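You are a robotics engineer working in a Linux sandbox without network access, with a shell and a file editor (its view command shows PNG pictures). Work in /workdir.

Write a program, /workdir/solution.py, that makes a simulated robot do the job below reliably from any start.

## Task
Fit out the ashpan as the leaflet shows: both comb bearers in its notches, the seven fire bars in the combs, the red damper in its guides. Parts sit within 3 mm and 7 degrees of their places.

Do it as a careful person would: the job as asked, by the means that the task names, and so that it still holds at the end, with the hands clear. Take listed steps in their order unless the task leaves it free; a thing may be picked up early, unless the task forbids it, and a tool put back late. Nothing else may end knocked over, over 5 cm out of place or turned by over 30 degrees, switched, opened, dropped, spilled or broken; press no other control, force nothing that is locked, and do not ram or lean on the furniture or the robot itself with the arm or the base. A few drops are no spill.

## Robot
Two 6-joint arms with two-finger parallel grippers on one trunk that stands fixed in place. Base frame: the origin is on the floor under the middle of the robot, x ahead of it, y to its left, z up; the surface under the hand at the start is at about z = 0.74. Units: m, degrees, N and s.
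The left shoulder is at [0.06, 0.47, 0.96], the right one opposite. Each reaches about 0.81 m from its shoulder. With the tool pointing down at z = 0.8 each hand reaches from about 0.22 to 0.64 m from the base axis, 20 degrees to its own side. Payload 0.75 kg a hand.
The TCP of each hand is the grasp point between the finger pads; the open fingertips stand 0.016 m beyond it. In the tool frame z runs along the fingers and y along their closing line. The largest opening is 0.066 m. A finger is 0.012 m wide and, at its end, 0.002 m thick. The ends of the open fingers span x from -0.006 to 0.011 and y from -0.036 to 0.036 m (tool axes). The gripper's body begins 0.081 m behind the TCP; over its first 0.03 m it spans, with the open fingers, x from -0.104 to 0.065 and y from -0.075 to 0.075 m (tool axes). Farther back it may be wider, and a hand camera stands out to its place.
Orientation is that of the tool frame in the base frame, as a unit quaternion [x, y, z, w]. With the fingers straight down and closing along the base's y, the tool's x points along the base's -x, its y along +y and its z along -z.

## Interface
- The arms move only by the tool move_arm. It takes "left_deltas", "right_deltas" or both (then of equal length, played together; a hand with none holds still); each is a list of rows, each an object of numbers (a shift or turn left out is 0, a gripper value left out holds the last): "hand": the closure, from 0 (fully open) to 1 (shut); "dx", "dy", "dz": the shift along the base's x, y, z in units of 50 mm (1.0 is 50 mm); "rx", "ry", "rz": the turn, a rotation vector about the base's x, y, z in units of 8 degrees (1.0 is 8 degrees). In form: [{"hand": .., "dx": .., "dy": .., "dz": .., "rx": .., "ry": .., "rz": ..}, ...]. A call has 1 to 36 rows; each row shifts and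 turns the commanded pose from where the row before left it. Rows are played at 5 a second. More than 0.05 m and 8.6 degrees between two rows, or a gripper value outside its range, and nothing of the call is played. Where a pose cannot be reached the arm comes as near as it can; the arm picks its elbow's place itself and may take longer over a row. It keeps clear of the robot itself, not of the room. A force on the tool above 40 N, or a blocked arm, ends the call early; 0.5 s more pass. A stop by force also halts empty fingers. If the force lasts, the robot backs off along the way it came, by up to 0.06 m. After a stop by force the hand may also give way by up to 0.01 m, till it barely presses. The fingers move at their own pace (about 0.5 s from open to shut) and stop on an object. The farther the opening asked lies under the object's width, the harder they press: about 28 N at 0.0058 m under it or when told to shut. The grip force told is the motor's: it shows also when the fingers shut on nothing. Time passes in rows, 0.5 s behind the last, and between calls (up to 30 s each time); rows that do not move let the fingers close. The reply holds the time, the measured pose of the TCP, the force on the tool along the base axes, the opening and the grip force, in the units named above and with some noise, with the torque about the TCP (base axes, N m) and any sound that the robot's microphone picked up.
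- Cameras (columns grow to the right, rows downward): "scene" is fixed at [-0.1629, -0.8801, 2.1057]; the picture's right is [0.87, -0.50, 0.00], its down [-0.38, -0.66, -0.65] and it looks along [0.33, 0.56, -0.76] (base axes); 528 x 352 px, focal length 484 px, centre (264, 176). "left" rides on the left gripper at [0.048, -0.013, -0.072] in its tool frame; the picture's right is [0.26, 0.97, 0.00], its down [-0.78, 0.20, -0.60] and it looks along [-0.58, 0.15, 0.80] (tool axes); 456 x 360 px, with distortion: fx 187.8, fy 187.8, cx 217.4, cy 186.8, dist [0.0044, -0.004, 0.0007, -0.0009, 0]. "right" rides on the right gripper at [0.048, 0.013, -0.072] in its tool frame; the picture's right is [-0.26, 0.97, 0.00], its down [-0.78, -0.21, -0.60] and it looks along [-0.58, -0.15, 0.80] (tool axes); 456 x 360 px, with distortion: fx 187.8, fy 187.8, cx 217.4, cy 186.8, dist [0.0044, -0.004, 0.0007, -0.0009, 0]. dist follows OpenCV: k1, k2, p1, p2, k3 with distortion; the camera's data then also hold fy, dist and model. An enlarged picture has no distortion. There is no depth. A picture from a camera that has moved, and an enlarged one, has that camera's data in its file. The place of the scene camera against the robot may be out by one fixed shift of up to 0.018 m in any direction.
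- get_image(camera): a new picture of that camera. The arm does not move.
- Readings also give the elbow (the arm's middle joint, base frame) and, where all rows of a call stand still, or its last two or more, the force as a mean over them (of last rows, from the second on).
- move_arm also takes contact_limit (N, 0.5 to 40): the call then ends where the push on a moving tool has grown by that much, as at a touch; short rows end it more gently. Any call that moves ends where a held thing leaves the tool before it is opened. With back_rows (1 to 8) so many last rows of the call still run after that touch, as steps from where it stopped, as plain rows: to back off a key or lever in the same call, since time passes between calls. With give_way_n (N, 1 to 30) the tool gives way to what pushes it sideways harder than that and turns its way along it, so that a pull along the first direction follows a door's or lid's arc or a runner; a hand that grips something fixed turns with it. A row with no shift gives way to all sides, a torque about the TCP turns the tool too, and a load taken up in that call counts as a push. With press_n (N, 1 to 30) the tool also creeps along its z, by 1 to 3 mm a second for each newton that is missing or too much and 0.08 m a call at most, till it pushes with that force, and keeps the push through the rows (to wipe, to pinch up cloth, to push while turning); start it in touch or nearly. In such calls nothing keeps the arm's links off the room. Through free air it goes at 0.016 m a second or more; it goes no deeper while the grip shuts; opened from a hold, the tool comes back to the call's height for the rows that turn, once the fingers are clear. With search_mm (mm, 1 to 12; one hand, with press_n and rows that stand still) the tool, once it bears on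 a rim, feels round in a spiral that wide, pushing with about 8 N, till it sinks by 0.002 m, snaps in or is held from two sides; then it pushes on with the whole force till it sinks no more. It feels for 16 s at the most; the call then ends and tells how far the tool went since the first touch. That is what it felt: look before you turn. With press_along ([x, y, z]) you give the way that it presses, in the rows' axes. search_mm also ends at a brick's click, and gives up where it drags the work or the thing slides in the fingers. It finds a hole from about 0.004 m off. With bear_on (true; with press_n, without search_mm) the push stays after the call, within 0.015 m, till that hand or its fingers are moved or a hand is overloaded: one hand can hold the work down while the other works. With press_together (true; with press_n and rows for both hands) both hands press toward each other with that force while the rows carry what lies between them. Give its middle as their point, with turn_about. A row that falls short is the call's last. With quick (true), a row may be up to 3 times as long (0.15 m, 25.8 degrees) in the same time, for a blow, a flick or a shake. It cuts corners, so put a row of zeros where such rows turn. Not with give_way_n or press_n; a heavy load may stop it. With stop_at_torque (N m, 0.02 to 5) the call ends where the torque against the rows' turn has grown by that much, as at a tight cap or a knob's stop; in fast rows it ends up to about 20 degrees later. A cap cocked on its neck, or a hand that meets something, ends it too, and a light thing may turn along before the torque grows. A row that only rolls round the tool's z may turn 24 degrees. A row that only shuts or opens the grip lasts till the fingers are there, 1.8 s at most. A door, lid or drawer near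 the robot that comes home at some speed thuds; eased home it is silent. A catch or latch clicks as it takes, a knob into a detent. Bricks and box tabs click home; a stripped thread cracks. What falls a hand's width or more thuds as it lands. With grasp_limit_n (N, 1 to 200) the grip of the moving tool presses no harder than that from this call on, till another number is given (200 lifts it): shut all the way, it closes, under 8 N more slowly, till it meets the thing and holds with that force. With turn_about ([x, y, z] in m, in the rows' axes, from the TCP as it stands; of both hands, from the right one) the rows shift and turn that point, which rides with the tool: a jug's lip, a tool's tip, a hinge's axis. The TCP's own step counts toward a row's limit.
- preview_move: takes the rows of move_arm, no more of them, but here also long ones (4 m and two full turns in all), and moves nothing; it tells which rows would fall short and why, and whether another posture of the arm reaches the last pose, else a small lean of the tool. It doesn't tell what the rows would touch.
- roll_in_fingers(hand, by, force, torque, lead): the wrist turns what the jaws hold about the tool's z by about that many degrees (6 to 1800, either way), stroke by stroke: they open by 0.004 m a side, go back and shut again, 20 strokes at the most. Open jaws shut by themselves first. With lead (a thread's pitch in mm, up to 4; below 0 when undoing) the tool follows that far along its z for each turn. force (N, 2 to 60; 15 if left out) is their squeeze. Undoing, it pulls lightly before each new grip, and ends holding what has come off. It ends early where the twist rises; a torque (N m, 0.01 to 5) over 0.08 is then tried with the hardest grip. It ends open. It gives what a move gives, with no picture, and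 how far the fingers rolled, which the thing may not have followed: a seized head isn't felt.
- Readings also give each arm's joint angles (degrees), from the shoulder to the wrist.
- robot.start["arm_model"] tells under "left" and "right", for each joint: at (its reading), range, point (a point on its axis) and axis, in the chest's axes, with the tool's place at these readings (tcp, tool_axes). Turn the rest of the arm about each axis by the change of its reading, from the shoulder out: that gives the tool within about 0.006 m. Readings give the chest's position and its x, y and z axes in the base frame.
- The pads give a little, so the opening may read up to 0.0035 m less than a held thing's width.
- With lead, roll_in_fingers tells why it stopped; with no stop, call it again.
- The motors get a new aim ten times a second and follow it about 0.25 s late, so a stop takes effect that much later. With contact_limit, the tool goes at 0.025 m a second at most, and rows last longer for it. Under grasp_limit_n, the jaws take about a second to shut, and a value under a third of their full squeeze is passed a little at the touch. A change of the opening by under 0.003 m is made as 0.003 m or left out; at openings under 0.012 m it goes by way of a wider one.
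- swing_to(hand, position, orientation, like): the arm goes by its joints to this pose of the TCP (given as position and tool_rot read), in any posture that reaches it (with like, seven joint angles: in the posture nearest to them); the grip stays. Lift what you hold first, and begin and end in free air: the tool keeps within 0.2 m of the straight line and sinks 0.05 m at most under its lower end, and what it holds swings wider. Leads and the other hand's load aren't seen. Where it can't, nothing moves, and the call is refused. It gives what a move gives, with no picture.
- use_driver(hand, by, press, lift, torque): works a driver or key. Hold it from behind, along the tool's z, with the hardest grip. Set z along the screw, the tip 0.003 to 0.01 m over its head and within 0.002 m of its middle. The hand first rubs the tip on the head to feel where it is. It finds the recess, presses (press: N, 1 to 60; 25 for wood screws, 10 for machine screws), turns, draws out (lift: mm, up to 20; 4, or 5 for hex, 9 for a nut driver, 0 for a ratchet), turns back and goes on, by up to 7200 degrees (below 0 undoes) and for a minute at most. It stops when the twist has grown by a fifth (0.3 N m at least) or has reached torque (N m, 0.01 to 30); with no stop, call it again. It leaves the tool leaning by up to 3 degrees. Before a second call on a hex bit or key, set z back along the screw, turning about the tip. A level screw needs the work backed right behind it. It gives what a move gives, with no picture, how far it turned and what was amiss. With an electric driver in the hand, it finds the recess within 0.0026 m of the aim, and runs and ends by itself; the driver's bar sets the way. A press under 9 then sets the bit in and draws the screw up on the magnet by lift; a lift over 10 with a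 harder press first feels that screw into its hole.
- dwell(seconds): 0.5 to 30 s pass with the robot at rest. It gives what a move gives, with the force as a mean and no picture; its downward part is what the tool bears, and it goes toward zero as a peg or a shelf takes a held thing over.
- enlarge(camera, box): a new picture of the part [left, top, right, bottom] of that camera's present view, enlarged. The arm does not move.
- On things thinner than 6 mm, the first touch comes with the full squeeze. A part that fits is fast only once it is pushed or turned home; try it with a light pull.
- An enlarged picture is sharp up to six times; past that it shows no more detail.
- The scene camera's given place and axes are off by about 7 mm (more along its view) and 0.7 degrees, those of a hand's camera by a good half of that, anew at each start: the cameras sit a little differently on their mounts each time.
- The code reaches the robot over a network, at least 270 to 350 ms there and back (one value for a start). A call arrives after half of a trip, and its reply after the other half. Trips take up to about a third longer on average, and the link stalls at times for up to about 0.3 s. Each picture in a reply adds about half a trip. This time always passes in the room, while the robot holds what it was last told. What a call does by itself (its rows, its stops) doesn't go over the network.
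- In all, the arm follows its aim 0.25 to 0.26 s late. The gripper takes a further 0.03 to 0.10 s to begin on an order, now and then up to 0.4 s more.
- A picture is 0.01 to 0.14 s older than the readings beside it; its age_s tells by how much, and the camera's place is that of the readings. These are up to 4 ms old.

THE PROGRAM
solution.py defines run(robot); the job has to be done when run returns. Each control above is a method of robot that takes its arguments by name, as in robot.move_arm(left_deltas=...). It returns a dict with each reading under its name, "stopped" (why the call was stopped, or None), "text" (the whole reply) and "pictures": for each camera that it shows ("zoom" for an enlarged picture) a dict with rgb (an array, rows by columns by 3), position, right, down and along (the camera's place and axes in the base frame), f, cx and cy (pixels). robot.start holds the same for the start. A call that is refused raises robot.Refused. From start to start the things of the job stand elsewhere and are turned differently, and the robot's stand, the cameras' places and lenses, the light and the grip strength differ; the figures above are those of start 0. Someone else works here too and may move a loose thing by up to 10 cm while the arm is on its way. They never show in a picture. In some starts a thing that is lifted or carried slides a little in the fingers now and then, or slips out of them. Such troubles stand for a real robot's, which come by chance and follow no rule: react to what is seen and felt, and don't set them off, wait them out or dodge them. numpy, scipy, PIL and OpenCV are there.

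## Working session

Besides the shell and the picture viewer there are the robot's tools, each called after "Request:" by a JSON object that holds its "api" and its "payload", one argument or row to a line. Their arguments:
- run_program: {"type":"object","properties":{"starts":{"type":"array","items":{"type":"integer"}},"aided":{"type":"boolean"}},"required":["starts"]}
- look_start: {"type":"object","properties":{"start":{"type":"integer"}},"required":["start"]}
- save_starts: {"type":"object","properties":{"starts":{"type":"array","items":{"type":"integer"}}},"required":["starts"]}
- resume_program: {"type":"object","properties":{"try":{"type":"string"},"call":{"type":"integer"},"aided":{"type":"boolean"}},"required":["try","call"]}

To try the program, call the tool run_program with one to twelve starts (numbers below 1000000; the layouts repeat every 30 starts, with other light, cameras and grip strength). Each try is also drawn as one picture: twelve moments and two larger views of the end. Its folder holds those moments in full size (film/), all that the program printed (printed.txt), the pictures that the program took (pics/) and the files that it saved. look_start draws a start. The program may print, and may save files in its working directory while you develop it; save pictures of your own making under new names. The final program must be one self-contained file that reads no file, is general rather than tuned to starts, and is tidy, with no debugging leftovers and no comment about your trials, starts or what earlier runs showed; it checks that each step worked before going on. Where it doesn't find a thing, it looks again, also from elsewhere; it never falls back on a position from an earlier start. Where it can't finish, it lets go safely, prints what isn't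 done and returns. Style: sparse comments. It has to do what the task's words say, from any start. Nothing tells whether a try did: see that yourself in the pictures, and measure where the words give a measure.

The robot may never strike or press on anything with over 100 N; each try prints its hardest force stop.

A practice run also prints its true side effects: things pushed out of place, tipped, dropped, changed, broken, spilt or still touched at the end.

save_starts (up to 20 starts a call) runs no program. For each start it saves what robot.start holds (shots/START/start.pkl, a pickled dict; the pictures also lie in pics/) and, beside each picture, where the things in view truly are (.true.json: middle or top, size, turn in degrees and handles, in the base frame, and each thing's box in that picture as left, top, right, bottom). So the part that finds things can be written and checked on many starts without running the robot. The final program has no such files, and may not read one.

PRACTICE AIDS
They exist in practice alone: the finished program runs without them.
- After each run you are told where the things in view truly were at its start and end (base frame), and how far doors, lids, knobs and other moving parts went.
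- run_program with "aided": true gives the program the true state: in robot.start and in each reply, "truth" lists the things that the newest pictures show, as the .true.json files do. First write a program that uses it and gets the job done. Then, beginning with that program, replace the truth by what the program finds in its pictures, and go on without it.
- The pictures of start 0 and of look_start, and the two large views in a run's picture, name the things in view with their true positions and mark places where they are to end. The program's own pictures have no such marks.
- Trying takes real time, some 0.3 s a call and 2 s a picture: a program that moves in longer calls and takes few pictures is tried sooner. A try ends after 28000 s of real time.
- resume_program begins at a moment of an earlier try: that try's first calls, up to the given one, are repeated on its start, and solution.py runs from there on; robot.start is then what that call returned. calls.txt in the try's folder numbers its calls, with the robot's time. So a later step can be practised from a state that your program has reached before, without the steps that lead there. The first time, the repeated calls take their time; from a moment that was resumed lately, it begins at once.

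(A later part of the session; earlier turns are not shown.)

```bash
cd /workdir && cat lib/a_geom.py lib/c_arm.py
```

```text
"""Fit out the ashpan: two comb bearers, seven fire bars, then the damper.

Models of the parts are matched to the edges in the hand cameras' pictures. One Kalman filter holds the
places of all things and the errors of both arms, so every look also calibrates the arm that took it.
"""
import contextlib
import copy
import itertools

import cv2
import numpy as np
from scipy.linalg import block_diag
from scipy.ndimage import maximum_filter1d
from scipy.optimize import linear_sum_assignment
from scipy.spatial import ConvexHull, cKDTree
from scipy.spatial.transform import Rotation

MM, DEG = 0.001, np.pi / 180
TABLE = 0.74
RANDOM = np.random.default_rng(0)


class Setback(Exception):
    """A step did not work; the job takes a new look and plans again."""


# ---------------------------------------------------------------- poses

def pose(shift=(0, 0, 0), turn=(0, 0, 0)):
    T = np.eye(4)
    T[:3, :3] = cv2.Rodrigues(np.array(turn, float))[0]
    T[:3, 3] = shift
    return T


def invert(T):
    out = np.eye(4)
    out[:3, :3], out[:3, 3] = T[:3, :3].T, -T[:3, :3].T @ T[:3, 3]
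    return out


def apply(T, points):
    return points @ T[:3, :3].T + T[:3, 3]


def raised(T, height):
    return pose((0, 0, height)) @ T


def step_between(A, B):
    """Shift and rotation vector, in the outer axes, that take pose A to pose B."""
    return np.r_[B[:3, 3] - A[:3, 3], Rotation.from_matrix(B[:3, :3] @ A[:3, :3].T).as_rotvec()]


def adjoint(T):
    R, out = T[:3, :3], np.zeros((6, 6))
    out[:3, :3] = out[3:, 3:] = R
    out[:3, 3:] = np.cross(T[:3, 3], R.T).T
    return out


def unit(v):
    return v / np.maximum(np.linalg.norm(v, axis=-1, keepdims=True), 1e-12)


def spread(shift, turn):
    """Standard deviations of a pose, from millimetres and degrees."""
    return np.r_[np.ones(3) * shift * MM, np.ones(3) * turn * DEG]


# ---------------------------------------------------------------- shapes, as unions of convex pieces in mm

class Shape:
    def __init__(self, pieces, spacing=2 * MM):
        self.pieces = [np.array(p, float) * MM for p in pieces]
        planes, lines = [], []
        for v in self.pieces:
            faces = ConvexHull(v).equations
            faces = faces[np.unique(faces.round(5), axis=0, return_index=True)[1]]
            on = np.abs(v @ faces[:, :3].T + faces[:, 3]) < 1e-7
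            planes.append(faces)
            lines += [(v[i], v[j]) for i, j in itertools.combinations(range(len(v)), 2) if (on[i] & on[j]).sum() > 1]
        most = max(map(len, planes))
        self.planes = np.array([np.vstack([f] + [f[:1]] * (most - len(f))) for f in planes])
        self.low, self.high = np.vstack(self.pieces).min(0), np.vstack(self.pieces).max(0)
        self.middle = (self.low + self.high) / 2
        self.sample_edges(lines, spacing)

    def sample_edges(self, lines, spacing):
        around = (np.arange(24)[:, None] + 0.37) * np.pi / 12
        rows = []
        for k, (a, b) in enumerate(lines):
            n = max(1, round(np.linalg.norm(b - a) / spacing))
            along = unit(b - a)
            across = unit(np.cross(along, (0.3, 0.5, 0.8)))
            ring = 0.05 * MM * (np.cos(around) * across + np.sin(around) * np.cross(along, across))
            points = a + (np.arange(n)[:, None] + 0.5) / n * (b - a)
            solid = (self.distance((points[:, None] + ring).reshape(-1, 3)) < 1e-9).reshape(n, 24).sum(1)
            rows += [np.r_[p, (b - a) / n, k, s] for p, s in zip(points, solid) if s < 24 and abs(s - 12) > 1]
        rows = np.array(rows)
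        rows = rows[np.sort(np.unique(rows[:, :3].round(4), axis=0, return_index=True)[1])]
        self.points, self.steps, self.line, self.convex = rows[:, :3], rows[:, 3:6], rows[:, 6], rows[:, 7] < 12
        self.rank = np.arange(len(rows)) * 0.618034 % 1
        self.cloud = np.vstack([self.points[self.convex][::2]] + self.pieces)

    def distance(self, points):
        return (self.planes[:, :, :3] @ points.T + self.planes[:, :, 3:]).max(1).min(0)

    def cast(self, origin, rays):
        """How far along each ray the shape is met, in ray lengths."""
        out = np.full(len(rays), np.inf)
        with np.errstate(all='ignore'):
            a, b = (self.low - origin) / rays, (self.high - origin) / rays
            near = np.minimum(a, b).max(1) <= np.maximum(a, b).min(1)
            slope = self.planes[:, :, :3] @ rays[near].T
            t = -(self.planes[:, :, :3] @ origin + self.planes[:, :, 3])[:, :, None] / slope
        enter, leave = np.where(slope < 0, t, -np.inf).max(1), np.where(slope >= 0, t, np.inf).min(1)
        out[near] = np.where((enter < leave) & (enter > 0), enter, np.inf).min(0)
        return out


def clearance(first, second, limit):
    """Least distance, up to limit, between two lists of (shape, pose)."""
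    for (a, A), (b, B) in itertools.product(first, second):
        centres = apply(A, a.middle) - apply(B, b.middle)
        if np.linalg.norm(centres) - (np.linalg.norm(a.high - a.low) + np.linalg.norm(b.high - b.low)) / 2 > limit:
            continue
        for mover, solid, T in ((a, b, invert(B) @ A), (b, a, invert(A) @ B)):
            points = apply(T, mover.cloud)
            points = points[((points > solid.low - limit) & (points < solid.high + limit)).all(1)]
            if len(points):
                limit = min(limit, solid.distance(points).min())
    return limit


def box(x0, x1, y0, y1, z0, z1):
    return np.array(list(itertools.product((x0, x1), (y0, y1), (z0, z1))), float)


def slab_xz(outline, y0, y1):
    return np.array([(x, y, z) for x, z in outline for y in (y0, y1)], float)


def slab_yz(outline, x0, x1):
    return np.array([(x, y, z) for y, z in outline for x in (x0, x1)], float)


def mirrored(pieces, axis):
    return pieces + [p * np.where(np.arange(3) == axis, -1, 1) for p in pieces]


def teeth(slots, end, floor, top, narrow, wide):
    """Outlines of the teeth that stand between tapered slots."""
    feet = [-end] + [s + d for s in slots for d in (-narrow, narrow)] + [end]
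    tops = [-end] + [s + d for s in slots for d in (-wide, wide)] + [end]
    return [[(feet[i], floor), (feet[i + 1], floor), (tops[i + 1], top), (tops[i], top)] for i in range(0, len(feet), 2)]


def pan_pieces():
    side = [box(78.2, 81, -91, 91, 0, 40), box(48.2, 78.2, -91, -88.2, 12, 38.6),
            box(58, 66, -95.6, -91, 3.8, 42), box(51, 66, -98.1, -95.6, 3.8, 43.5)]
    side += mirrored([slab_yz([(69.8, 40), (91, 40), (91, 50), (71.2, 50), (69.8, 48.3)], 78.2, 81)], 1)
    side.append(slab_yz([(s * y, z) for y, z in ((60.2, 40), (60.2, 48.3), (58.8, 50)) for s in (-1, 1)], 78.2, 81))
    return mirrored(side, 0) + [box(-78.2, 78.2, -88.2, 88.2, 0, 3), box(-78.2, 78.2, 88.2, 91, 0, 50),
                                box(-78.2, 78.2, -91, -88.2, 0, 12), box(-78.2, 78.2, -91, -88.2, 38.6, 50),
                                box(-66, 66, -98.1, -91, 0, 3.8)]


def bar_pieces():
    outlines = [(85, 0), (85, 15)], [(60, 15), (57, 22.5), (28.5, 26.6), (3, 28)]
    return [[(a * x, b * (6 - z / 7), -z) for x, z in o for a in (-1, 1) for b in (-1, 1)] for o in outlines]


def bearer_pieces():
    back = [box(-88, 88, -4, 4, -14.5, -9), slab_xz([(-76.8, -14.5), (76.8, -14.5), (72.6, -25), (-72.6, -25)], -4, 4)]
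    return back + [slab_xz(t, -4, 4) for t in teeth(range(-63, 64, 21), 88, -9, 0, 4.5, 6.9)]


def damper_pieces():
    plate = [(s * x, z) for x, z in ((57, -24), (57, -64), (53.5, -68)) for s in (-1, 1)]
    return [slab_xz(plate, -1.5, 1.5), box(-16, 16, -1.5, 1.5, -24, 0)]


RACK_SLOTS = range(-66, 67, 33)
IN_RACK = {'bar': 38, 'bearer': 47, 'damper': 76}


def rack_pieces():
    rail = [box(62, 70, -78, 78, 8, 22)] + [slab_yz(t, 62, 70) for t in teeth(RACK_SLOTS, 78, 22, 28, 4.2, 6.2)]
    return mirrored(rail, 0) + [box(-76, 76, -80, 80, 0, 8)]


def finger_pieces(side):
    wedge = [(x, y, 16) for x in (-1.2, 8.6) for y in (0, 1.8)] + [(x, y, -34) for x in (-19.1, 18.7) for y in (5, 23.8)]
    return [np.array(wedge) * (1, side, 1)]


def knuckle_pieces(side):
    layers = (-24, -15, 15, 6, 23), (-33, -20, 22, 6, 33), (-45, -24, 24, 7, 39), (-81, -24, 22, 7, 39)
    return [[(x, side * y, z) for z, x0, x1, y0, y1 in layers for x in (x0, x1) for y in (y0, y1)]]


SHAPES = {'pan': Shape(pan_pieces()), 'rack': Shape(rack_pieces()), 'bar': Shape(bar_pieces()),
          'bearer': Shape(bearer_pieces()), 'damper': Shape(damper_pieces())}
FINGERS = {s: Shape(finger_pieces(s)) for s in (-1, 1)}
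KNUCKLES = {s: Shape(knuckle_pieces(s), 4 * MM) for s in (-1, 1)}
PALM = Shape([box(-28, 28, -75, 75, -112, -81), box(28, 70, -25, 25, -102, -70), box(-115, -25, -25, 25, -162, -98),
              box(-30, 30, -30, 30, -225, -112)], 4 * MM)
FOREARM = Shape([box(-25, 300, -32, 32, -25, 25)], 8 * MM)
UPPER_ARM = Shape([box(-25, 75, -35, 35, -25, 320)], 8 * MM)
TIP = np.array([3.7, 0, 16]) * MM


# ---------------------------------------------------------------- arms

UPPER, OFFSET, FORE, HAND = 0.3, 0.06, 0.3, 0.2
TOOL_AXES = pose((HAND, 0, 0), (0, np.pi / 2, 0))
MOUNTS = {'left': pose((0.0481, -0.0128, -0.0717), (-0.5433, -0.4187, 1.2633)),
          'right': pose((0.0481, 0.0128, -0.0717), (-0.4479, -0.5826, 1.7585))}
JOINT_AXES = (2, 1, 1, 0, 1, 0)
WIDEST = 0.066
MASSES = {'bar': 0.27, 'bearer': 0.2, 'damper': 0.1}


def joint_frames(q):
    """The frame of each joint and of the tool, from the shoulder."""
    shifts = (0, 0, 0), (0, 0, 0), (OFFSET, 0, UPPER), (0, 0, 0), (FORE, 0, 0), (0, 0, 0)
    frames = [np.eye(4)]
    for shift, axis, angle in zip(shifts, JOINT_AXES, q - np.array([0, 0, np.pi / 2, 0, 0, 0])):
        frames.append(frames[-1] @ pose(shift, np.eye(3)[axis] * angle))
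    return frames[1:] + [frames[-1] @ TOOL_AXES]


def joint_twists(frames, about):
    axes = np.array([F[:3, k] for F, k in zip(frames, JOINT_AXES)])
    return np.vstack([np.cross(axes, about - np.array([F[:3, 3] for F in frames[:6]])).T, axes.T])


def joint_angles(T):
    """Angles that put the tool at T from the shoulder, elbow up; out of reach the arm is straight."""
    W = T @ invert(TOOL_AXES)
    x, y, z = W[:3, 3]
    upper, crank = np.hypot(UPPER, OFFSET), np.arctan2(OFFSET, UPPER)
    bend = np.arccos(np.clip((x * x + y * y + z * z - upper ** 2 - FORE ** 2) / (2 * upper * FORE), -1, 1))
    lift = np.arctan2(np.hypot(x, y), z) - np.arctan2(FORE * np.sin(bend), upper + FORE * np.cos(bend))
    swing = np.arctan2(y, x)
    M = (pose(turn=(0, np.pi / 2 - lift - bend, 0)) @ pose(turn=(0, 0, -swing)) @ W)[:3, :3]
    return np.array([swing, lift - crank, bend + crank, np.arctan2(M[1, 0], -M[2, 0]),
                     np.arccos(np.clip(M[0, 0], -1, 1)), np.arctan2(M[0, 1], M[0, 2])])


class Joints(Frame):
    """The chain from shoulder to tool; its six errors are the offsets of the joint readings."""

    def __init__(self, belief, parent):
        super().__init__(belief, parent, None, np.array([0.7, 1, 1, 2, 2.5, 2.5]) * DEG)
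        self.q, self.offset = np.zeros(6), np.zeros(6)

    def nudge(self, change):
        self.offset = self.offset + change

    def frames(self, q):
        base = self.parent.pose()
        return [base @ F for F in joint_frames(q + self.offset)]

    def pose(self):
        return self.frames(self.q)[-1]

    def twists(self):
        return joint_twists(self.frames(self.q), np.zeros(3))


class Lag:
    """Learns how far each joint stays behind its command, through weight and friction."""
    BAND = np.array([0.32, 0.8, 0.42, 0.2, 0.25, 0.22]) * DEG
    GIVE = np.array([0, -0.115, -0.12, -0.8, -0.8, 0]) * DEG
    LEAST_STEP = np.array([0.06, 0.08, 0.14, 0.14, 0.16, 0.16]) * DEG

    def __init__(self):
        self.gain = np.c_[np.zeros(6), self.GIVE, self.BAND]
        self.P = np.diag(np.c_[0.3 * self.BAND, 0.2 * self.GIVE, 0.25 * self.BAND].ravel() ** 2)

    @staticmethod
    def terms(q, way, load):
        frames = joint_frames(q)
        masses = ((2, 0.93, apply(frames[1], np.array([0.02, 0, 0.2]))), (3, 0.8, apply(frames[2], np.array([0.15, 0, 0]))),
                  (6, 1.15, apply(frames[6], np.array([-0.008, 0, -0.125]))), (6, load, frames[6][:3, 3]))
        torque = sum(-9.81 * m * joint_twists(frames, at)[2] * (np.arange(6) < n) for n, m, at in masses)
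        return np.c_[np.ones(6), torque, way]

    def command(self, q, way, load):
        return q + (self.gain * self.terms(q, way, load)).sum(1)

    def learn(self, goal, reached, way, load, travel):
        frames = joint_frames(goal)
        noise = np.linalg.pinv(joint_twists(frames, frames[-1][:3, 3]) / spread(0.6, 0.2)[:, None])
        R = noise @ noise.T + np.diag(np.where(np.abs(way) < 1, DEG, 0.06 * DEG) ** 2)
        A = block_diag(*self.terms(goal, way, load))
        self.P += np.diag(np.outer(self.BAND * min(0.06, 0.02 + travel / 2), (1, 0, 0.5)).ravel() ** 2)
        K = self.P @ A.T @ np.linalg.inv(A @ self.P @ A.T + R)
        self.gain += (K @ np.clip(goal - reached, -0.7 * DEG, 0.7 * DEG)).reshape(6, 3)
        self.P -= K @ A @ self.P


class Arm:
    LOW = np.array([-100, -60, 27, -120, 15, -168]) * DEG
    HIGH = np.array([100, 66, 165, 120, 120, 168]) * DEG

    def __init__(self, belief, start, side):
        self.side, self.sign = side, 1 if side == 'left' else -1
        self.mirror = np.array([-self.sign, 1, 1, -self.sign, 1, -self.sign])
        self.shoulder = pose(np.add(start['arm_model'][side]['point'][1], start['chest position']))
        self.joints = Joints(belief, Frame(belief, None, self.shoulder, spread(8, 0.3)))
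        self.tool = Frame(belief, self.joints, np.eye(4), spread((0.5, 0.5, 1), 0.1))
        self.camera = Frame(belief, self.tool, MOUNTS[side], spread(4, 0.4))
        self.lag, self.bias, self.first_picture = Lag(), np.zeros(3), Picture(start['pictures'][side])
        self.commanded = self.held = self.grip = None
        self.read(start)

    def read(self, reply):
        """Joint angles from all readings together, which is finer than any one of them."""
        q = np.delete(reply[self.side + '_joint angles'], 2) * self.mirror * DEG
        told = pose(reply[self.side + '_position'] - self.bias, Rotation.from_quat(reply[self.side + '_tool_rot']).as_rotvec())
        told, frames = invert(self.shoulder) @ told, joint_frames(q)
        J = joint_twists(frames, frames[-1][:3, 3]) / spread(0.15, 0.07)[:, None]
        miss = step_between(frames[-1], told) / spread(0.15, 0.07)
        self.joints.q = q + np.linalg.solve(J.T @ J + np.eye(6) / (0.05 * DEG) ** 2, J.T @ miss)
        self.gap = reply[self.side + '_finger_gap']

    def read_picture(self, picture):
        told = invert(self.shoulder) @ picture.told @ invert(MOUNTS[self.side])
        self.bias += 0.2 * np.clip(self.nominal(self.joints.q)[:3, 3] - (self.shoulder @ told)[:3, 3], -MM / 2, MM / 2)
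        self.joints.q = joint_angles(told)

    def nominal(self, q):
        return self.shoulder @ joint_frames(q)[-1]

    def pose_at(self, q):
        return self.joints.frames(q)[-1] @ self.tool.local

    def solve(self, T):
        return joint_angles(invert(self.joints.parent.local) @ T @ invert(self.tool.local)) - self.joints.offset

    def slack(self, q):
        """How far the joints are from their limits, the elbow from being stretched."""
        return np.minimum(q + self.joints.offset * (0, 0, 1, 0, 0, 0) - self.LOW, self.HIGH - q)

    def allows(self, q, margin=0):
        return self.slack(q).min() > margin

    def load(self):
        return MASSES[self.held.kind] if self.held else 0

    def lost_load(self):
        return self.held is not None and self.gap < 0.3 * self.grip.width

    def solids(self, q=None, gap=None):
        frames = self.joints.frames(self.joints.q if q is None else q)
        hand = hand_solids(frames[-1] @ self.tool.local, self.gap if gap is None else gap)
        return hand + [(FOREARM, frames[3]), (UPPER_ARM, frames[1])]

    def rows_to(self, q):
        goal = self.nominal(q)
        step = step_between(self.commanded, goal) / spread(50, 8)
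        n = int(max(np.linalg.norm(step[:3]) / 0.98, np.linalg.norm(step[3:]) / 1.05)) + 1
        self.commanded = goal
        return [dict(zip(('dx', 'dy', 'dz', 'rx', 'ry', 'rz'), map(float, step / n)))] * n

    def rows(self, path, pace):
        """Rows along a path of joint angles, eased in and out, that push each joint through its friction."""
        path = np.array([self.joints.q] + list(path))
        poses = [self.nominal(q) for q in path]
        steps = np.array([step_between(A, B) for A, B in zip(poses, poses[1:])])
        cost = np.maximum(np.linalg.norm(steps[:, :3], axis=1) / pace,
                          np.linalg.norm(steps[:, 3:], axis=1) / min(7.5 * DEG, 6 * pace))
        arc = np.r_[0, np.cumsum(cost + 1e-9)]
        count = int(arc[-1]) + 2
        speed = np.minimum(1, np.minimum(np.arange(1, count + 1) / 2, (np.arange(count, 0, -1) - 0.4) / 2.6))
        marks = np.cumsum(speed) / speed.sum() * arc[-1]
        stops = np.array([np.interp(marks, arc, joint) for joint in path.T]).T
        rows, way = [], np.zeros(6)
        for before, q in zip(np.vstack([path[:1], stops]), stops):
            way = np.clip(way + (q - before) / Lag.LEAST_STEP, -1, 1)
            rows += self.rows_to(self.lag.command(q, way, self.load()))
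        self.aim = stops[-1], way, np.abs(path[-1] - path[0]).max()
        return rows + [{}]


def hand_solids(T, gap):
    return [(part[s], T @ pose((0, s * gap / 2, 0))) for part in (FINGERS, KNUCKLES) for s in (-1, 1)] + [(PALM, T)]
```

```bash
cd /workdir && cat lib/b_belief.py lib/d_rig.py lib/e_route.py
```

```text
# ---------------------------------------------------------------- what is known, and how well

class Belief:
    """Kalman filter over the errors of all frames, six values to a frame."""
    SIZE = 6 * 40

    def __init__(self):
        self.frames = []
        self.P = np.zeros((self.SIZE, self.SIZE))

    def update(self, A, S, H, found):
        """Take in a pose error `found` with prior covariance S, information H and Jacobian A."""
        PA = self.P @ A.T
        change = PA @ np.linalg.solve(S, found)
        self.P -= PA @ np.linalg.solve(np.eye(6) + H @ S, H) @ PA.T
        self.P = (self.P + self.P.T) / 2
        for frame in self.frames:
            frame.nudge(change[frame.slot])


class Frame:
    def __init__(self, belief, parent, local, sigma):
        self.belief, self.slot = belief, slice(6 * len(belief.frames), 6 * len(belief.frames) + 6)
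        belief.frames.append(self)
        self.reset(parent, local, sigma)

    def reset(self, parent, local, sigma):
        self.parent, self.local = parent, local
        self.belief.P[self.slot] = self.belief.P[:, self.slot] = 0
        self.loosen(sigma)

    def loosen(self, sigma, axes=np.eye(6)):
        self.belief.P[self.slot, self.slot] += (axes * sigma ** 2) @ axes.T

    def nudge(self, change):
        self.local = self.local @ pose(change[:3], change[3:])

    def pose(self):
        return self.parent.pose() @ self.local if self.parent else self.local

    def twists(self):
        return adjoint(self.pose())

    def jacobian(self):
        J = self.parent.jacobian() if self.parent else np.zeros((6, Belief.SIZE))
        J[:, self.slot] += self.twists()
        return J

    def against(self, other):
        """Jacobian of this frame's error against another frame, in its own axes."""
        return adjoint(invert(self.pose())) @ (self.jacobian() - (other.jacobian() if other else 0))

    def doubt(self, other):
        A = self.against(other)
        return np.sqrt(np.diag(A @ self.belief.P @ A.T))

    def attach(self, parent):
        """Go with another parent from now on, keeping the pose and what is known about it."""
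        A = np.eye(Belief.SIZE)
        A[self.slot] = self.against(parent)
        self.belief.P = A @ self.belief.P @ A.T
        self.parent, self.local = parent, invert(parent.pose()) @ self.pose() if parent else self.pose()


class Thing(Frame):
    def __init__(self, belief, kind):
        super().__init__(belief, None, np.eye(4), np.zeros(6))
        self.kind, self.shape = kind, SHAPES[kind]
        self.known = False

    def solid(self):
        return self.shape, self.pose()

    def middle(self):
        return apply(self.pose(), self.shape.middle)


# ---------------------------------------------------------------- pictures

class Picture:
    def __init__(self, data):
        self.f, self.centre = data['f'], np.array([data['cx'], data['cy']])
        self.zoom = round(self.f / 188)
        rgb = data['rgb']
        if 'dist' in data:
            K = np.array([[self.f, 0, data['cx'] - 0.5], [0, data['fy'], data['cy'] - 0.5], [0, 0, 1]])
            maps = cv2.initUndistortRectifyMap(K, np.array(data['dist']), None, K, rgb.shape[1::-1], cv2.CV_32FC1)
            rgb = cv2.remap(rgb, *maps, cv2.INTER_CUBIC, borderMode=cv2.BORDER_REPLICATE)
        self.rgb = rgb
        self.size = np.array(rgb.shape[1::-1])
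        self.smooth = cv2.GaussianBlur(rgb.astype(np.float32), (0, 0), 0.7)
        self.log = cv2.GaussianBlur(np.log(rgb.astype(np.float32) + 25), (0, 0), 0.9)
        self.free, self.clues, self.support, self.claims = np.ones(rgb.shape[:2], bool), None, {}, {}
        self.told = pose(data['position'], Rotation.from_matrix(
            np.array([data['right'], data['down'], data['along']]).T).as_rotvec())

    def project(self, points):
        return points[..., :2] / np.maximum(points[..., 2:], MM) * self.f + self.centre

    def shows(self, points, masked=True):
        u = self.project(points)
        ok = (points[:, 2] > 0.02) & ((u > 4) & (u < self.size - 4)).all(1)
        if masked:
            ok[ok] = self.free[u[ok, 1].astype(int), u[ok, 0].astype(int)]
        return ok

    def mask(self, solids, margin):
        """Mark as hidden what these solids, given in the camera's frame, cover."""
        cover = np.zeros(self.free.shape, np.uint8)
        for shape, T in solids:
            for piece in shape.pieces:
                v = apply(T, piece)
                cuts = [a + (b - a) * (a[2] - 5 * MM) / (a[2] - b[2])
                        for a in v[v[:, 2] > 5 * MM] for b in v[v[:, 2] <= 5 * MM]]
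                if (v[:, 2] > 5 * MM).any():
                    corners = self.project(np.vstack([v[v[:, 2] > 5 * MM]] + cuts))
                    cv2.fillConvexPoly(cover, cv2.convexHull(corners.astype(np.int32)), 1)
        self.free = cv2.dilate(cover, np.ones((2 * margin + 1,) * 2, np.uint8)) == 0

    def claimed(self, frame):
        """The pixels of the edges that belong to other things than this."""
        out = np.zeros(self.free.shape, np.uint8)
        for other, u in self.claims.items():
            if other is not frame:
                out[u[:, 1], u[:, 0]] = 1
        return cv2.dilate(out, np.ones((3, 3), np.uint8))

    def gradients(self, image, u, normal, reach, outward):
        """Contrast across and along each edge point, at the offsets -reach..reach along its normal."""
        across = np.arange(-reach - 1, reach + 2)[None, :, None, None] * normal[:, None, None]
        along = np.array([-1.5, 0, 1.5])[:, None] * (normal[:, ::-1] * (1, -1))[:, None, None]
        at = (u[:, None, None] + across + along - 0.5).astype(np.float32)
        values = cv2.remap(image, at.reshape(len(u), -1, 2), None, cv2.INTER_LINEAR, borderMode=cv2.BORDER_REPLICATE)
        values = values.reshape(*at.shape[:3], 3)
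        rise = (values[:, 2:] - values[:, :-2]).mean(2) / 2
        if outward:
            rise = np.maximum(rise, 0)
        return np.linalg.norm(rise, axis=-1), np.linalg.norm(values[:, 1:-1, 2] - values[:, 1:-1, 0], axis=-1) / 3


class Edges:
    """The edge points of some solids that a picture should show, kept in the axes of one frame."""

    def __init__(self, picture, seen_from, solids, others, outline=False):
        """solids are given in that frame, others in the camera's; seen_from is the frame's pose in the camera's."""
        self.picture, self.outline = picture, outline
        blockers = [(s, invert(T)) for s, T in others + [(s, seen_from @ T) for s, T in solids]]
        parts = []
        for k, (shape, T) in enumerate(solids):
            P, D = apply(seen_from @ T, shape.points), shape.steps @ (seen_from @ T)[:3, :3].T
            length = np.linalg.norm(picture.project(P + D) - picture.project(P), axis=1)
            keep = np.flatnonzero(picture.shows(P, not outline) & (shape.rank < length / 2.5))
            if outline:
                keep = keep[shape.points[keep, 2] > -22 * MM]
                side = unit(np.cross(D, P))[keep] * 0.2 * MM
                own = invert(seen_from @ T)
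                hits = [np.isfinite(shape.cast(own[:3, 3], (P[keep] + s * side) @ own[:3, :3].T)) for s in (1, -1)]
                D[keep[hits[1]]] *= -1
                keep = keep[hits[0] != hits[1]]
            for blocker, B in blockers:
                keep = keep[blocker.cast(B[:3, 3], P[keep] @ B[:3, :3].T) > 0.998]
            parts.append(np.c_[apply(T, shape.points[keep]), D[keep] @ seen_from[:3, :3], shape.line[keep] + 1000 * k,
                               shape.convex[keep]])
        rows = np.vstack(parts)
        self.points, self.along, self.convex = rows[:, :3], unit(rows[:, 3:6]), rows[:, 7] > 0
        self.line = np.unique(rows[:, 6], return_inverse=True)[1]
        self.count, self.claimed, self.matched = len(rows), None, None

    def unclaimed(self, u, normal, reach):
        at = (u[:, None] + np.arange(-reach, reach + 1)[:, None] * normal[:, None] - 0.5).astype(np.float32)
        return cv2.remap(self.claimed, at, None, cv2.INTER_NEAREST) == 0

    def linearize(self, T):
        """Pixels, normals and the Jacobian of the offsets along them by the frame's error."""
        P = apply(T, self.points)
        u = self.picture.project(P)
        tangent = unit(self.picture.project(P + self.along @ T[:3, :3].T * 1e-4) - u)
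        normal = tangent[:, ::-1] * (-1, 1)
        g = np.c_[normal, -(normal * P[:, :2]).sum(1) / P[:, 2]] * (self.picture.f / P[:, 2:]) @ T[:3, :3]
        return u, normal, np.c_[g, np.cross(self.points, g)]

    def search(self, T, S):
        """The error, within the covariance S, that puts most points on edges."""
        pick = RANDOM.permutation(self.count)[:400]
        u, normal, J = (a[pick] for a in self.linearize(T))
        sigma = np.percentile(np.sqrt(((J @ S) * J).sum(1)), 90)
        if sigma < 0.8:
            return np.zeros(6)
        reach = int(min(45, 3.5 * sigma + 3))
        across, along = self.picture.gradients(self.picture.log, u, normal, reach, self.outline)
        peaks = np.maximum(0, across ** 2 - 6 * along ** 2) / (across ** 2 + 0.03 ** 2)
        peaks *= (across >= maximum_filter1d(across, 3, axis=1)) * np.where(self.unclaimed(u, normal, reach), 1, 0.4)
        L = np.linalg.cholesky(S)
        J = J @ L
        tries = RANDOM.normal(size=(2000, 6)) * RANDOM.uniform(0.3, 1.5, (2000, 1))
        for blur in [b for b in (6, 4, 3, 2, 1.4) if b < sigma] + [1]:
            reward = np.max([np.roll(peaks, k, 1) * np.exp(-0.5 * (k / blur) ** 2)
                             for k in range(-int(2 * blur), int(2 * blur) + 1)], 0)
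            reward -= reward.mean(1, keepdims=True)
            reward[:, [0, -1]] = 0
            jitter = np.linalg.cholesky(np.linalg.inv(6 * J.T @ J / len(J) / blur ** 2 + 4 * np.eye(6)))
            for _ in range(3):
                offsets = np.clip(np.rint(tries @ J.T + reach), 0, 2 * reach).astype(int)
                merit = reward[np.arange(len(J)), offsets].mean(1) - 0.01 * (tries ** 2).sum(1)
                best = tries[np.argsort(-merit)[:40]]
                tries = np.vstack([best, np.repeat(best, 10, 0) + RANDOM.normal(size=(400, 6)) @ jitter.T])
        return L @ tries[0]

    def match(self, u, normal, radius):
        """Offset of the nearest clear edge from each point, and its quality from 0 to 1."""
        reach = int(radius) + 2
        across, along = self.picture.gradients(self.picture.smooth, u, normal, reach, self.outline)
        before, mid, after = across[:, :-2], across[:, 1:-1], across[:, 2:]
        peak = (mid >= after) & (mid > before) & (mid > 2.5 * along[:, 1:-1]) & (mid > 2.5) & self.unclaimed(u, normal, reach - 1)
        offset = np.arange(1 - reach, reach) + 0.5 * (before - after) / np.minimum(before - 2 * mid + after, -1e-6)
        quality = peak * mid / (mid + 5) * np.maximum(0, 1 - (offset / radius) ** 2) ** 2
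        best = np.arange(len(u)), quality.argmax(1)
        return np.where(quality[best] > 0, offset[best], 0), quality[best]

    def crowded(self, u, normal):
        """Points with another edge so close beside them that the two blur together."""
        a, b = cKDTree(u).query_pairs(5, output_type='ndarray').T
        apart = np.abs(((u[a] - u[b]) * normal[a]).sum(1))
        close = (np.abs((normal[a] * normal[b]).sum(1)) > 0.9) & (apart > 0.3) & (apart < 3)
        return np.isin(np.arange(len(u)), np.r_[a[close], b[close]])

    def fit(self, T, S, guess=None):
        """Returns the frame's error, the information on it and how well the picture supports it."""
        if guess is None:
            found = self.search(T, S)
        else:
            found = guess + self.search(T @ pose(guess[:3], guess[3:]), np.diag(spread(3, 1.5) ** 2))
        prior = np.linalg.inv(S)
        crowded = self.crowded(*self.linearize(T)[:2])
        for radius in (3, 2.5, 2, 1.5, 1.5):
            u, normal, J = self.linearize(T @ pose(found[:3], found[3:]))
            offset, quality = self.match(u, normal, radius)
            weight = quality * np.where(crowded, 1, 6)
            weight /= 1 + np.bincount(self.line, weight)[self.line] * np.where(crowded, 0.5, 0.15) ** 2
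            H = J.T @ (J * weight[:, None])
            found = np.linalg.solve(prior + H, H @ found + J.T @ (weight * offset))
        self.matched = np.clip(u + offset[:, None] * normal, 0, self.picture.size - 1)[quality > 0.2].astype(int)
        weight = np.where(self.convex, 1, 0.2) * np.where(crowded, 0.5, 1) * np.where(self.unclaimed(u, normal, 0)[:, 0], 1, 0.01)
        return found, H, np.average(np.minimum(1, quality / 0.4), weights=weight)


# ---------------------------------------------------------------- the robot as a whole

ENOUGH = {'pan': 0.5, 'rack': 0.4, 'bar': 0.55, 'bearer': 0.45, 'damper': 0.45}


class Rig:
    """Moves the arms and keeps the belief in line with the pictures."""
    SLACK = np.diag(spread(0.15, 0.1) ** 2)

    def __init__(self, robot):
        self.robot, self.belief = robot, Belief()
        self.arms = [Arm(self.belief, robot.start, side) for side in ('left', 'right')]
        self.things, self.backdrop = [], []

    def known(self):
        return [thing for thing in self.things if thing.known]

    def other(self, arm):
        return self.arms[arm is self.arms[0]]

    def holder(self, thing):
        return next((arm for arm in self.arms if arm.held is thing), None)

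    def read(self, reply):
        for arm in self.arms:
            arm.read(reply)
        return reply

    def take_command(self, arm):
        """Rows count from the last command, so give one outright at the start and after a stop."""
        q = arm.lag.command(arm.joints.q, np.zeros(6), arm.load())
        T = arm.commanded = arm.nominal(q)
        try:
            self.read(self.robot.swing_to(hand=arm.side, position=T[:3, 3].tolist(),
                                          orientation=Rotation.from_matrix(T[:3, :3]).as_quat().tolist(),
                                          like=np.insert(q * arm.mirror / DEG, 2, 0).tolist()))
        except self.robot.Refused:
            pass

    def play(self, arm, rows, **options):
        for i in range(0, len(rows), 36):
            stopped = self.read(self.robot.move_arm(**{arm.side + '_deltas': rows[i:i + 36]}, **options))['stopped']
            if stopped:
                arm.commanded = None
                raise Setback(f'a move was stopped: {stopped}')
            if any(a.lost_load() for a in self.arms):
                arm.commanded = None
                raise Setback('a part has slipped from the fingers')

    def follow(self, arm, path, pace=0.035, free=True):
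        if arm.commanded is None:
            self.take_command(arm)
        self.play(arm, arm.rows(path, pace))
        goal, way, travel = arm.aim
        arm.joints.loosen(np.full(6, 0.04 * DEG * np.sqrt(travel)))
        if free:
            arm.lag.learn(goal, arm.joints.q, way, arm.load(), travel)

    def reach(self, arm, goal, pace=0.012, free=True):
        """Go straight to a pose of the tool."""
        start = arm.tool.pose()
        step = step_between(start, goal)
        n = int(np.linalg.norm(step[:3]) / (4 * MM)) + 1
        self.follow(arm, [arm.solve(pose(start[:3, 3] + t * step[:3], t * step[3:]) @ pose(-start[:3, 3]) @ start)
                          for t in np.arange(1, n + 1) / n], pace, free)

    def set_gap(self, arm, gap):
        self.play(arm, [{'hand': float(np.clip(1 - gap / WIDEST, 0, 1))}])

    def snap(self, arm, spot=None):
        """A picture from the hand; with a spot, the part round it enlarged twice."""
        if spot is None:
            picture = Picture(self.robot.get_image(camera=arm.side)['pictures'][arm.side])
        else:
            centre = arm.first_picture.project(apply(invert(arm.camera.pose()), spot))
            left, top = np.clip(centre - (114, 90), 0, (228, 180)).astype(int).tolist()
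            picture = Picture(self.robot.enlarge(camera=arm.side, box=[left, top, left + 228, top + 180])['pictures']['zoom'])
        arm.read_picture(picture)
        arm.joints.loosen(np.full(6, 0.02 * DEG))
        picture.arm, picture.q = arm, arm.joints.q
        if spot is None and arm.held is None and arm.gap > 0.02:
            fingers = Edges(picture, invert(arm.camera.local), hand_solids(np.eye(4), arm.gap)[:2], [], outline=True)
            self.measure(arm.tool, arm.camera, fingers, 0.6)
        own, view = arm.solids(), invert(arm.camera.pose())
        picture.mask([(s, view @ T) for s, T in own[:4] + own[5:] + self.other(arm).solids()], 4 * picture.zoom)
        return picture

    def edges(self, picture, thing):
        view = invert(picture.arm.camera.pose())
        others = [(t.shape, view @ t.pose()) for t in self.known() if t is not thing]
        return Edges(picture, view @ thing.pose(), [(thing.shape, np.eye(4))], others)

    def measure(self, frame, camera, edges, enough, guess=None):
        """Fit the frame to the picture and take the result in if it is likely and has enough support."""
        A = frame.against(camera)
        S = A @ self.belief.P @ A.T + self.SLACK
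        edges.claimed = edges.picture.claimed(frame)
        found, H, support = edges.fit(invert(camera.pose()) @ frame.pose(), S, guess)
        if support >= enough and found @ np.linalg.solve(S, found) < 60:
            self.belief.update(A, S, H, found)
            edges.picture.claims[frame] = edges.matched
            return support
        return min(support, enough - 0.01)

    def study(self, picture, things, seen=None, trial=False):
        """Measure the things in a picture, the surest first; seen is a guess at the pose in the camera's frame."""
        arm = picture.arm
        now, arm.joints.q = arm.joints.q, picture.q
        for thing in sorted(things, key=lambda t: t.doubt(self.things[0])[:3].sum() + (self.holder(t) is not None)):
            edges, guess = self.edges(picture, thing), None
            if seen is not None:
                guess = step_between(np.eye(4), invert(thing.pose()) @ arm.camera.pose() @ seen)
            picture.support.pop(thing, None)
            if edges.count >= 25:
                enough = np.inf if trial else ENOUGH[thing.kind]
                picture.support[thing] = self.measure(thing, arm.camera, edges, enough, guess), edges.count
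        arm.joints.q = now

    # ------------------------------------------------------------ keeping clear

    def clear(self, solids, but, limit):
        """How far an arm's solids stay from the table and from all known things but one."""
        around = [thing.solid() for thing in self.known() if thing is not but]
        return clearance(solids, around, min(limit, self.open_room(solids[:5] + solids[7:])))

    def room(self, arm, q):
        """How clear the arm and its load stay; the other arm counts at half its distance."""
        solids = arm.solids(q) + ([(arm.held.shape, arm.pose_at(q) @ arm.held.local)] if arm.held else [])
        limit = self.clear(solids, arm.held, 0.03)
        return clearance(solids, self.other(arm).solids(), 2 * limit) / 2 if limit > 0 else limit

    def open_room(self, solids):
        """Distance to the table, to the robot's own stand and to the space behind the work, where the leaflet leans."""
        x, y, z = np.vstack([apply(T, np.vstack(shape.pieces)) for shape, T in solids]).T
        back = np.full(len(x), 0.56)
        for left, right, far in self.backdrop:
            back = np.where((y > right - 0.1) & (y < left + 0.1), np.maximum(back, far + 0.04), back)
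        stand = np.maximum.reduce([x - 0.185, z - 0.865, 0.8 - z])
        return min((z - TABLE).min() + 2 * MM, (back + 0.45 * (z - TABLE) - x).min(), stand.min())

    def route(self, arm, goal):
        """A clear path of joint angles to the goal, or None. It may be tight only near ends that are."""
        start = arm.joints.q
        moved = np.linalg.norm((arm.nominal(goal) - arm.nominal(start))[:3, 3])
        t = np.linspace(0, 1, int(max(6, moved / 0.015, np.abs(goal - start).max() / (5 * DEG))) + 1)[1:, None]
        need = np.minimum(0.018, np.minimum(*(0.9 * self.room(arm, q) - 1.5 * MM + 0.08 * moved * gone
                                              for q, gone in ((start, t[:, 0]), (goal, 1 - t[:, 0])))))
        margin = min(-8 * DEG, arm.slack(start).min() - DEG, arm.slack(goal).min() - DEG)
        lifts = [np.array([0, -back, fold, 0, back - fold, 0]) for back, fold in ((0, 0), (5, 1), (11, 4), (20, 13), (35, 30), (55, 50))]
        for detour in lifts + [lifts[k % 6] + RANDOM.normal(size=6) * (20, 8, 12, 20, 20, 30) for k in range(90)]:
            path = start + t * (goal - start) + np.minimum(1, 3.5 * np.minimum(t, 1 - t)) * detour * DEG
            if all(arm.allows(path[i], margin) and self.room(arm, path[i]) >= need[i] for i in RANDOM.permutation(len(t))):
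                return path
        return None

    def go(self, arm, goal):
        path = self.route(arm, goal)
        if path is None:
            raise Setback(f'the {arm.side} arm finds no clear way')
        self.follow(arm, path)


def facing(yaw, lean):
    """Tool orientation: the camera looks toward yaw, and a positive lean turns it further down."""
    return pose(turn=(0, 0, yaw)) @ pose(turn=(0, lean + np.pi, 0))


def viewpoint(arm, spot, distance, yaw, lean):
    """Joint angles that show the spot in the part of the picture that the fingers leave free."""
    T = facing(yaw, lean)
    camera = T @ arm.camera.local
    T[:3, 3] = spot - apply(camera, distance * unit(np.array([0, -0.55, 1])))
    return arm.solve(T)
```

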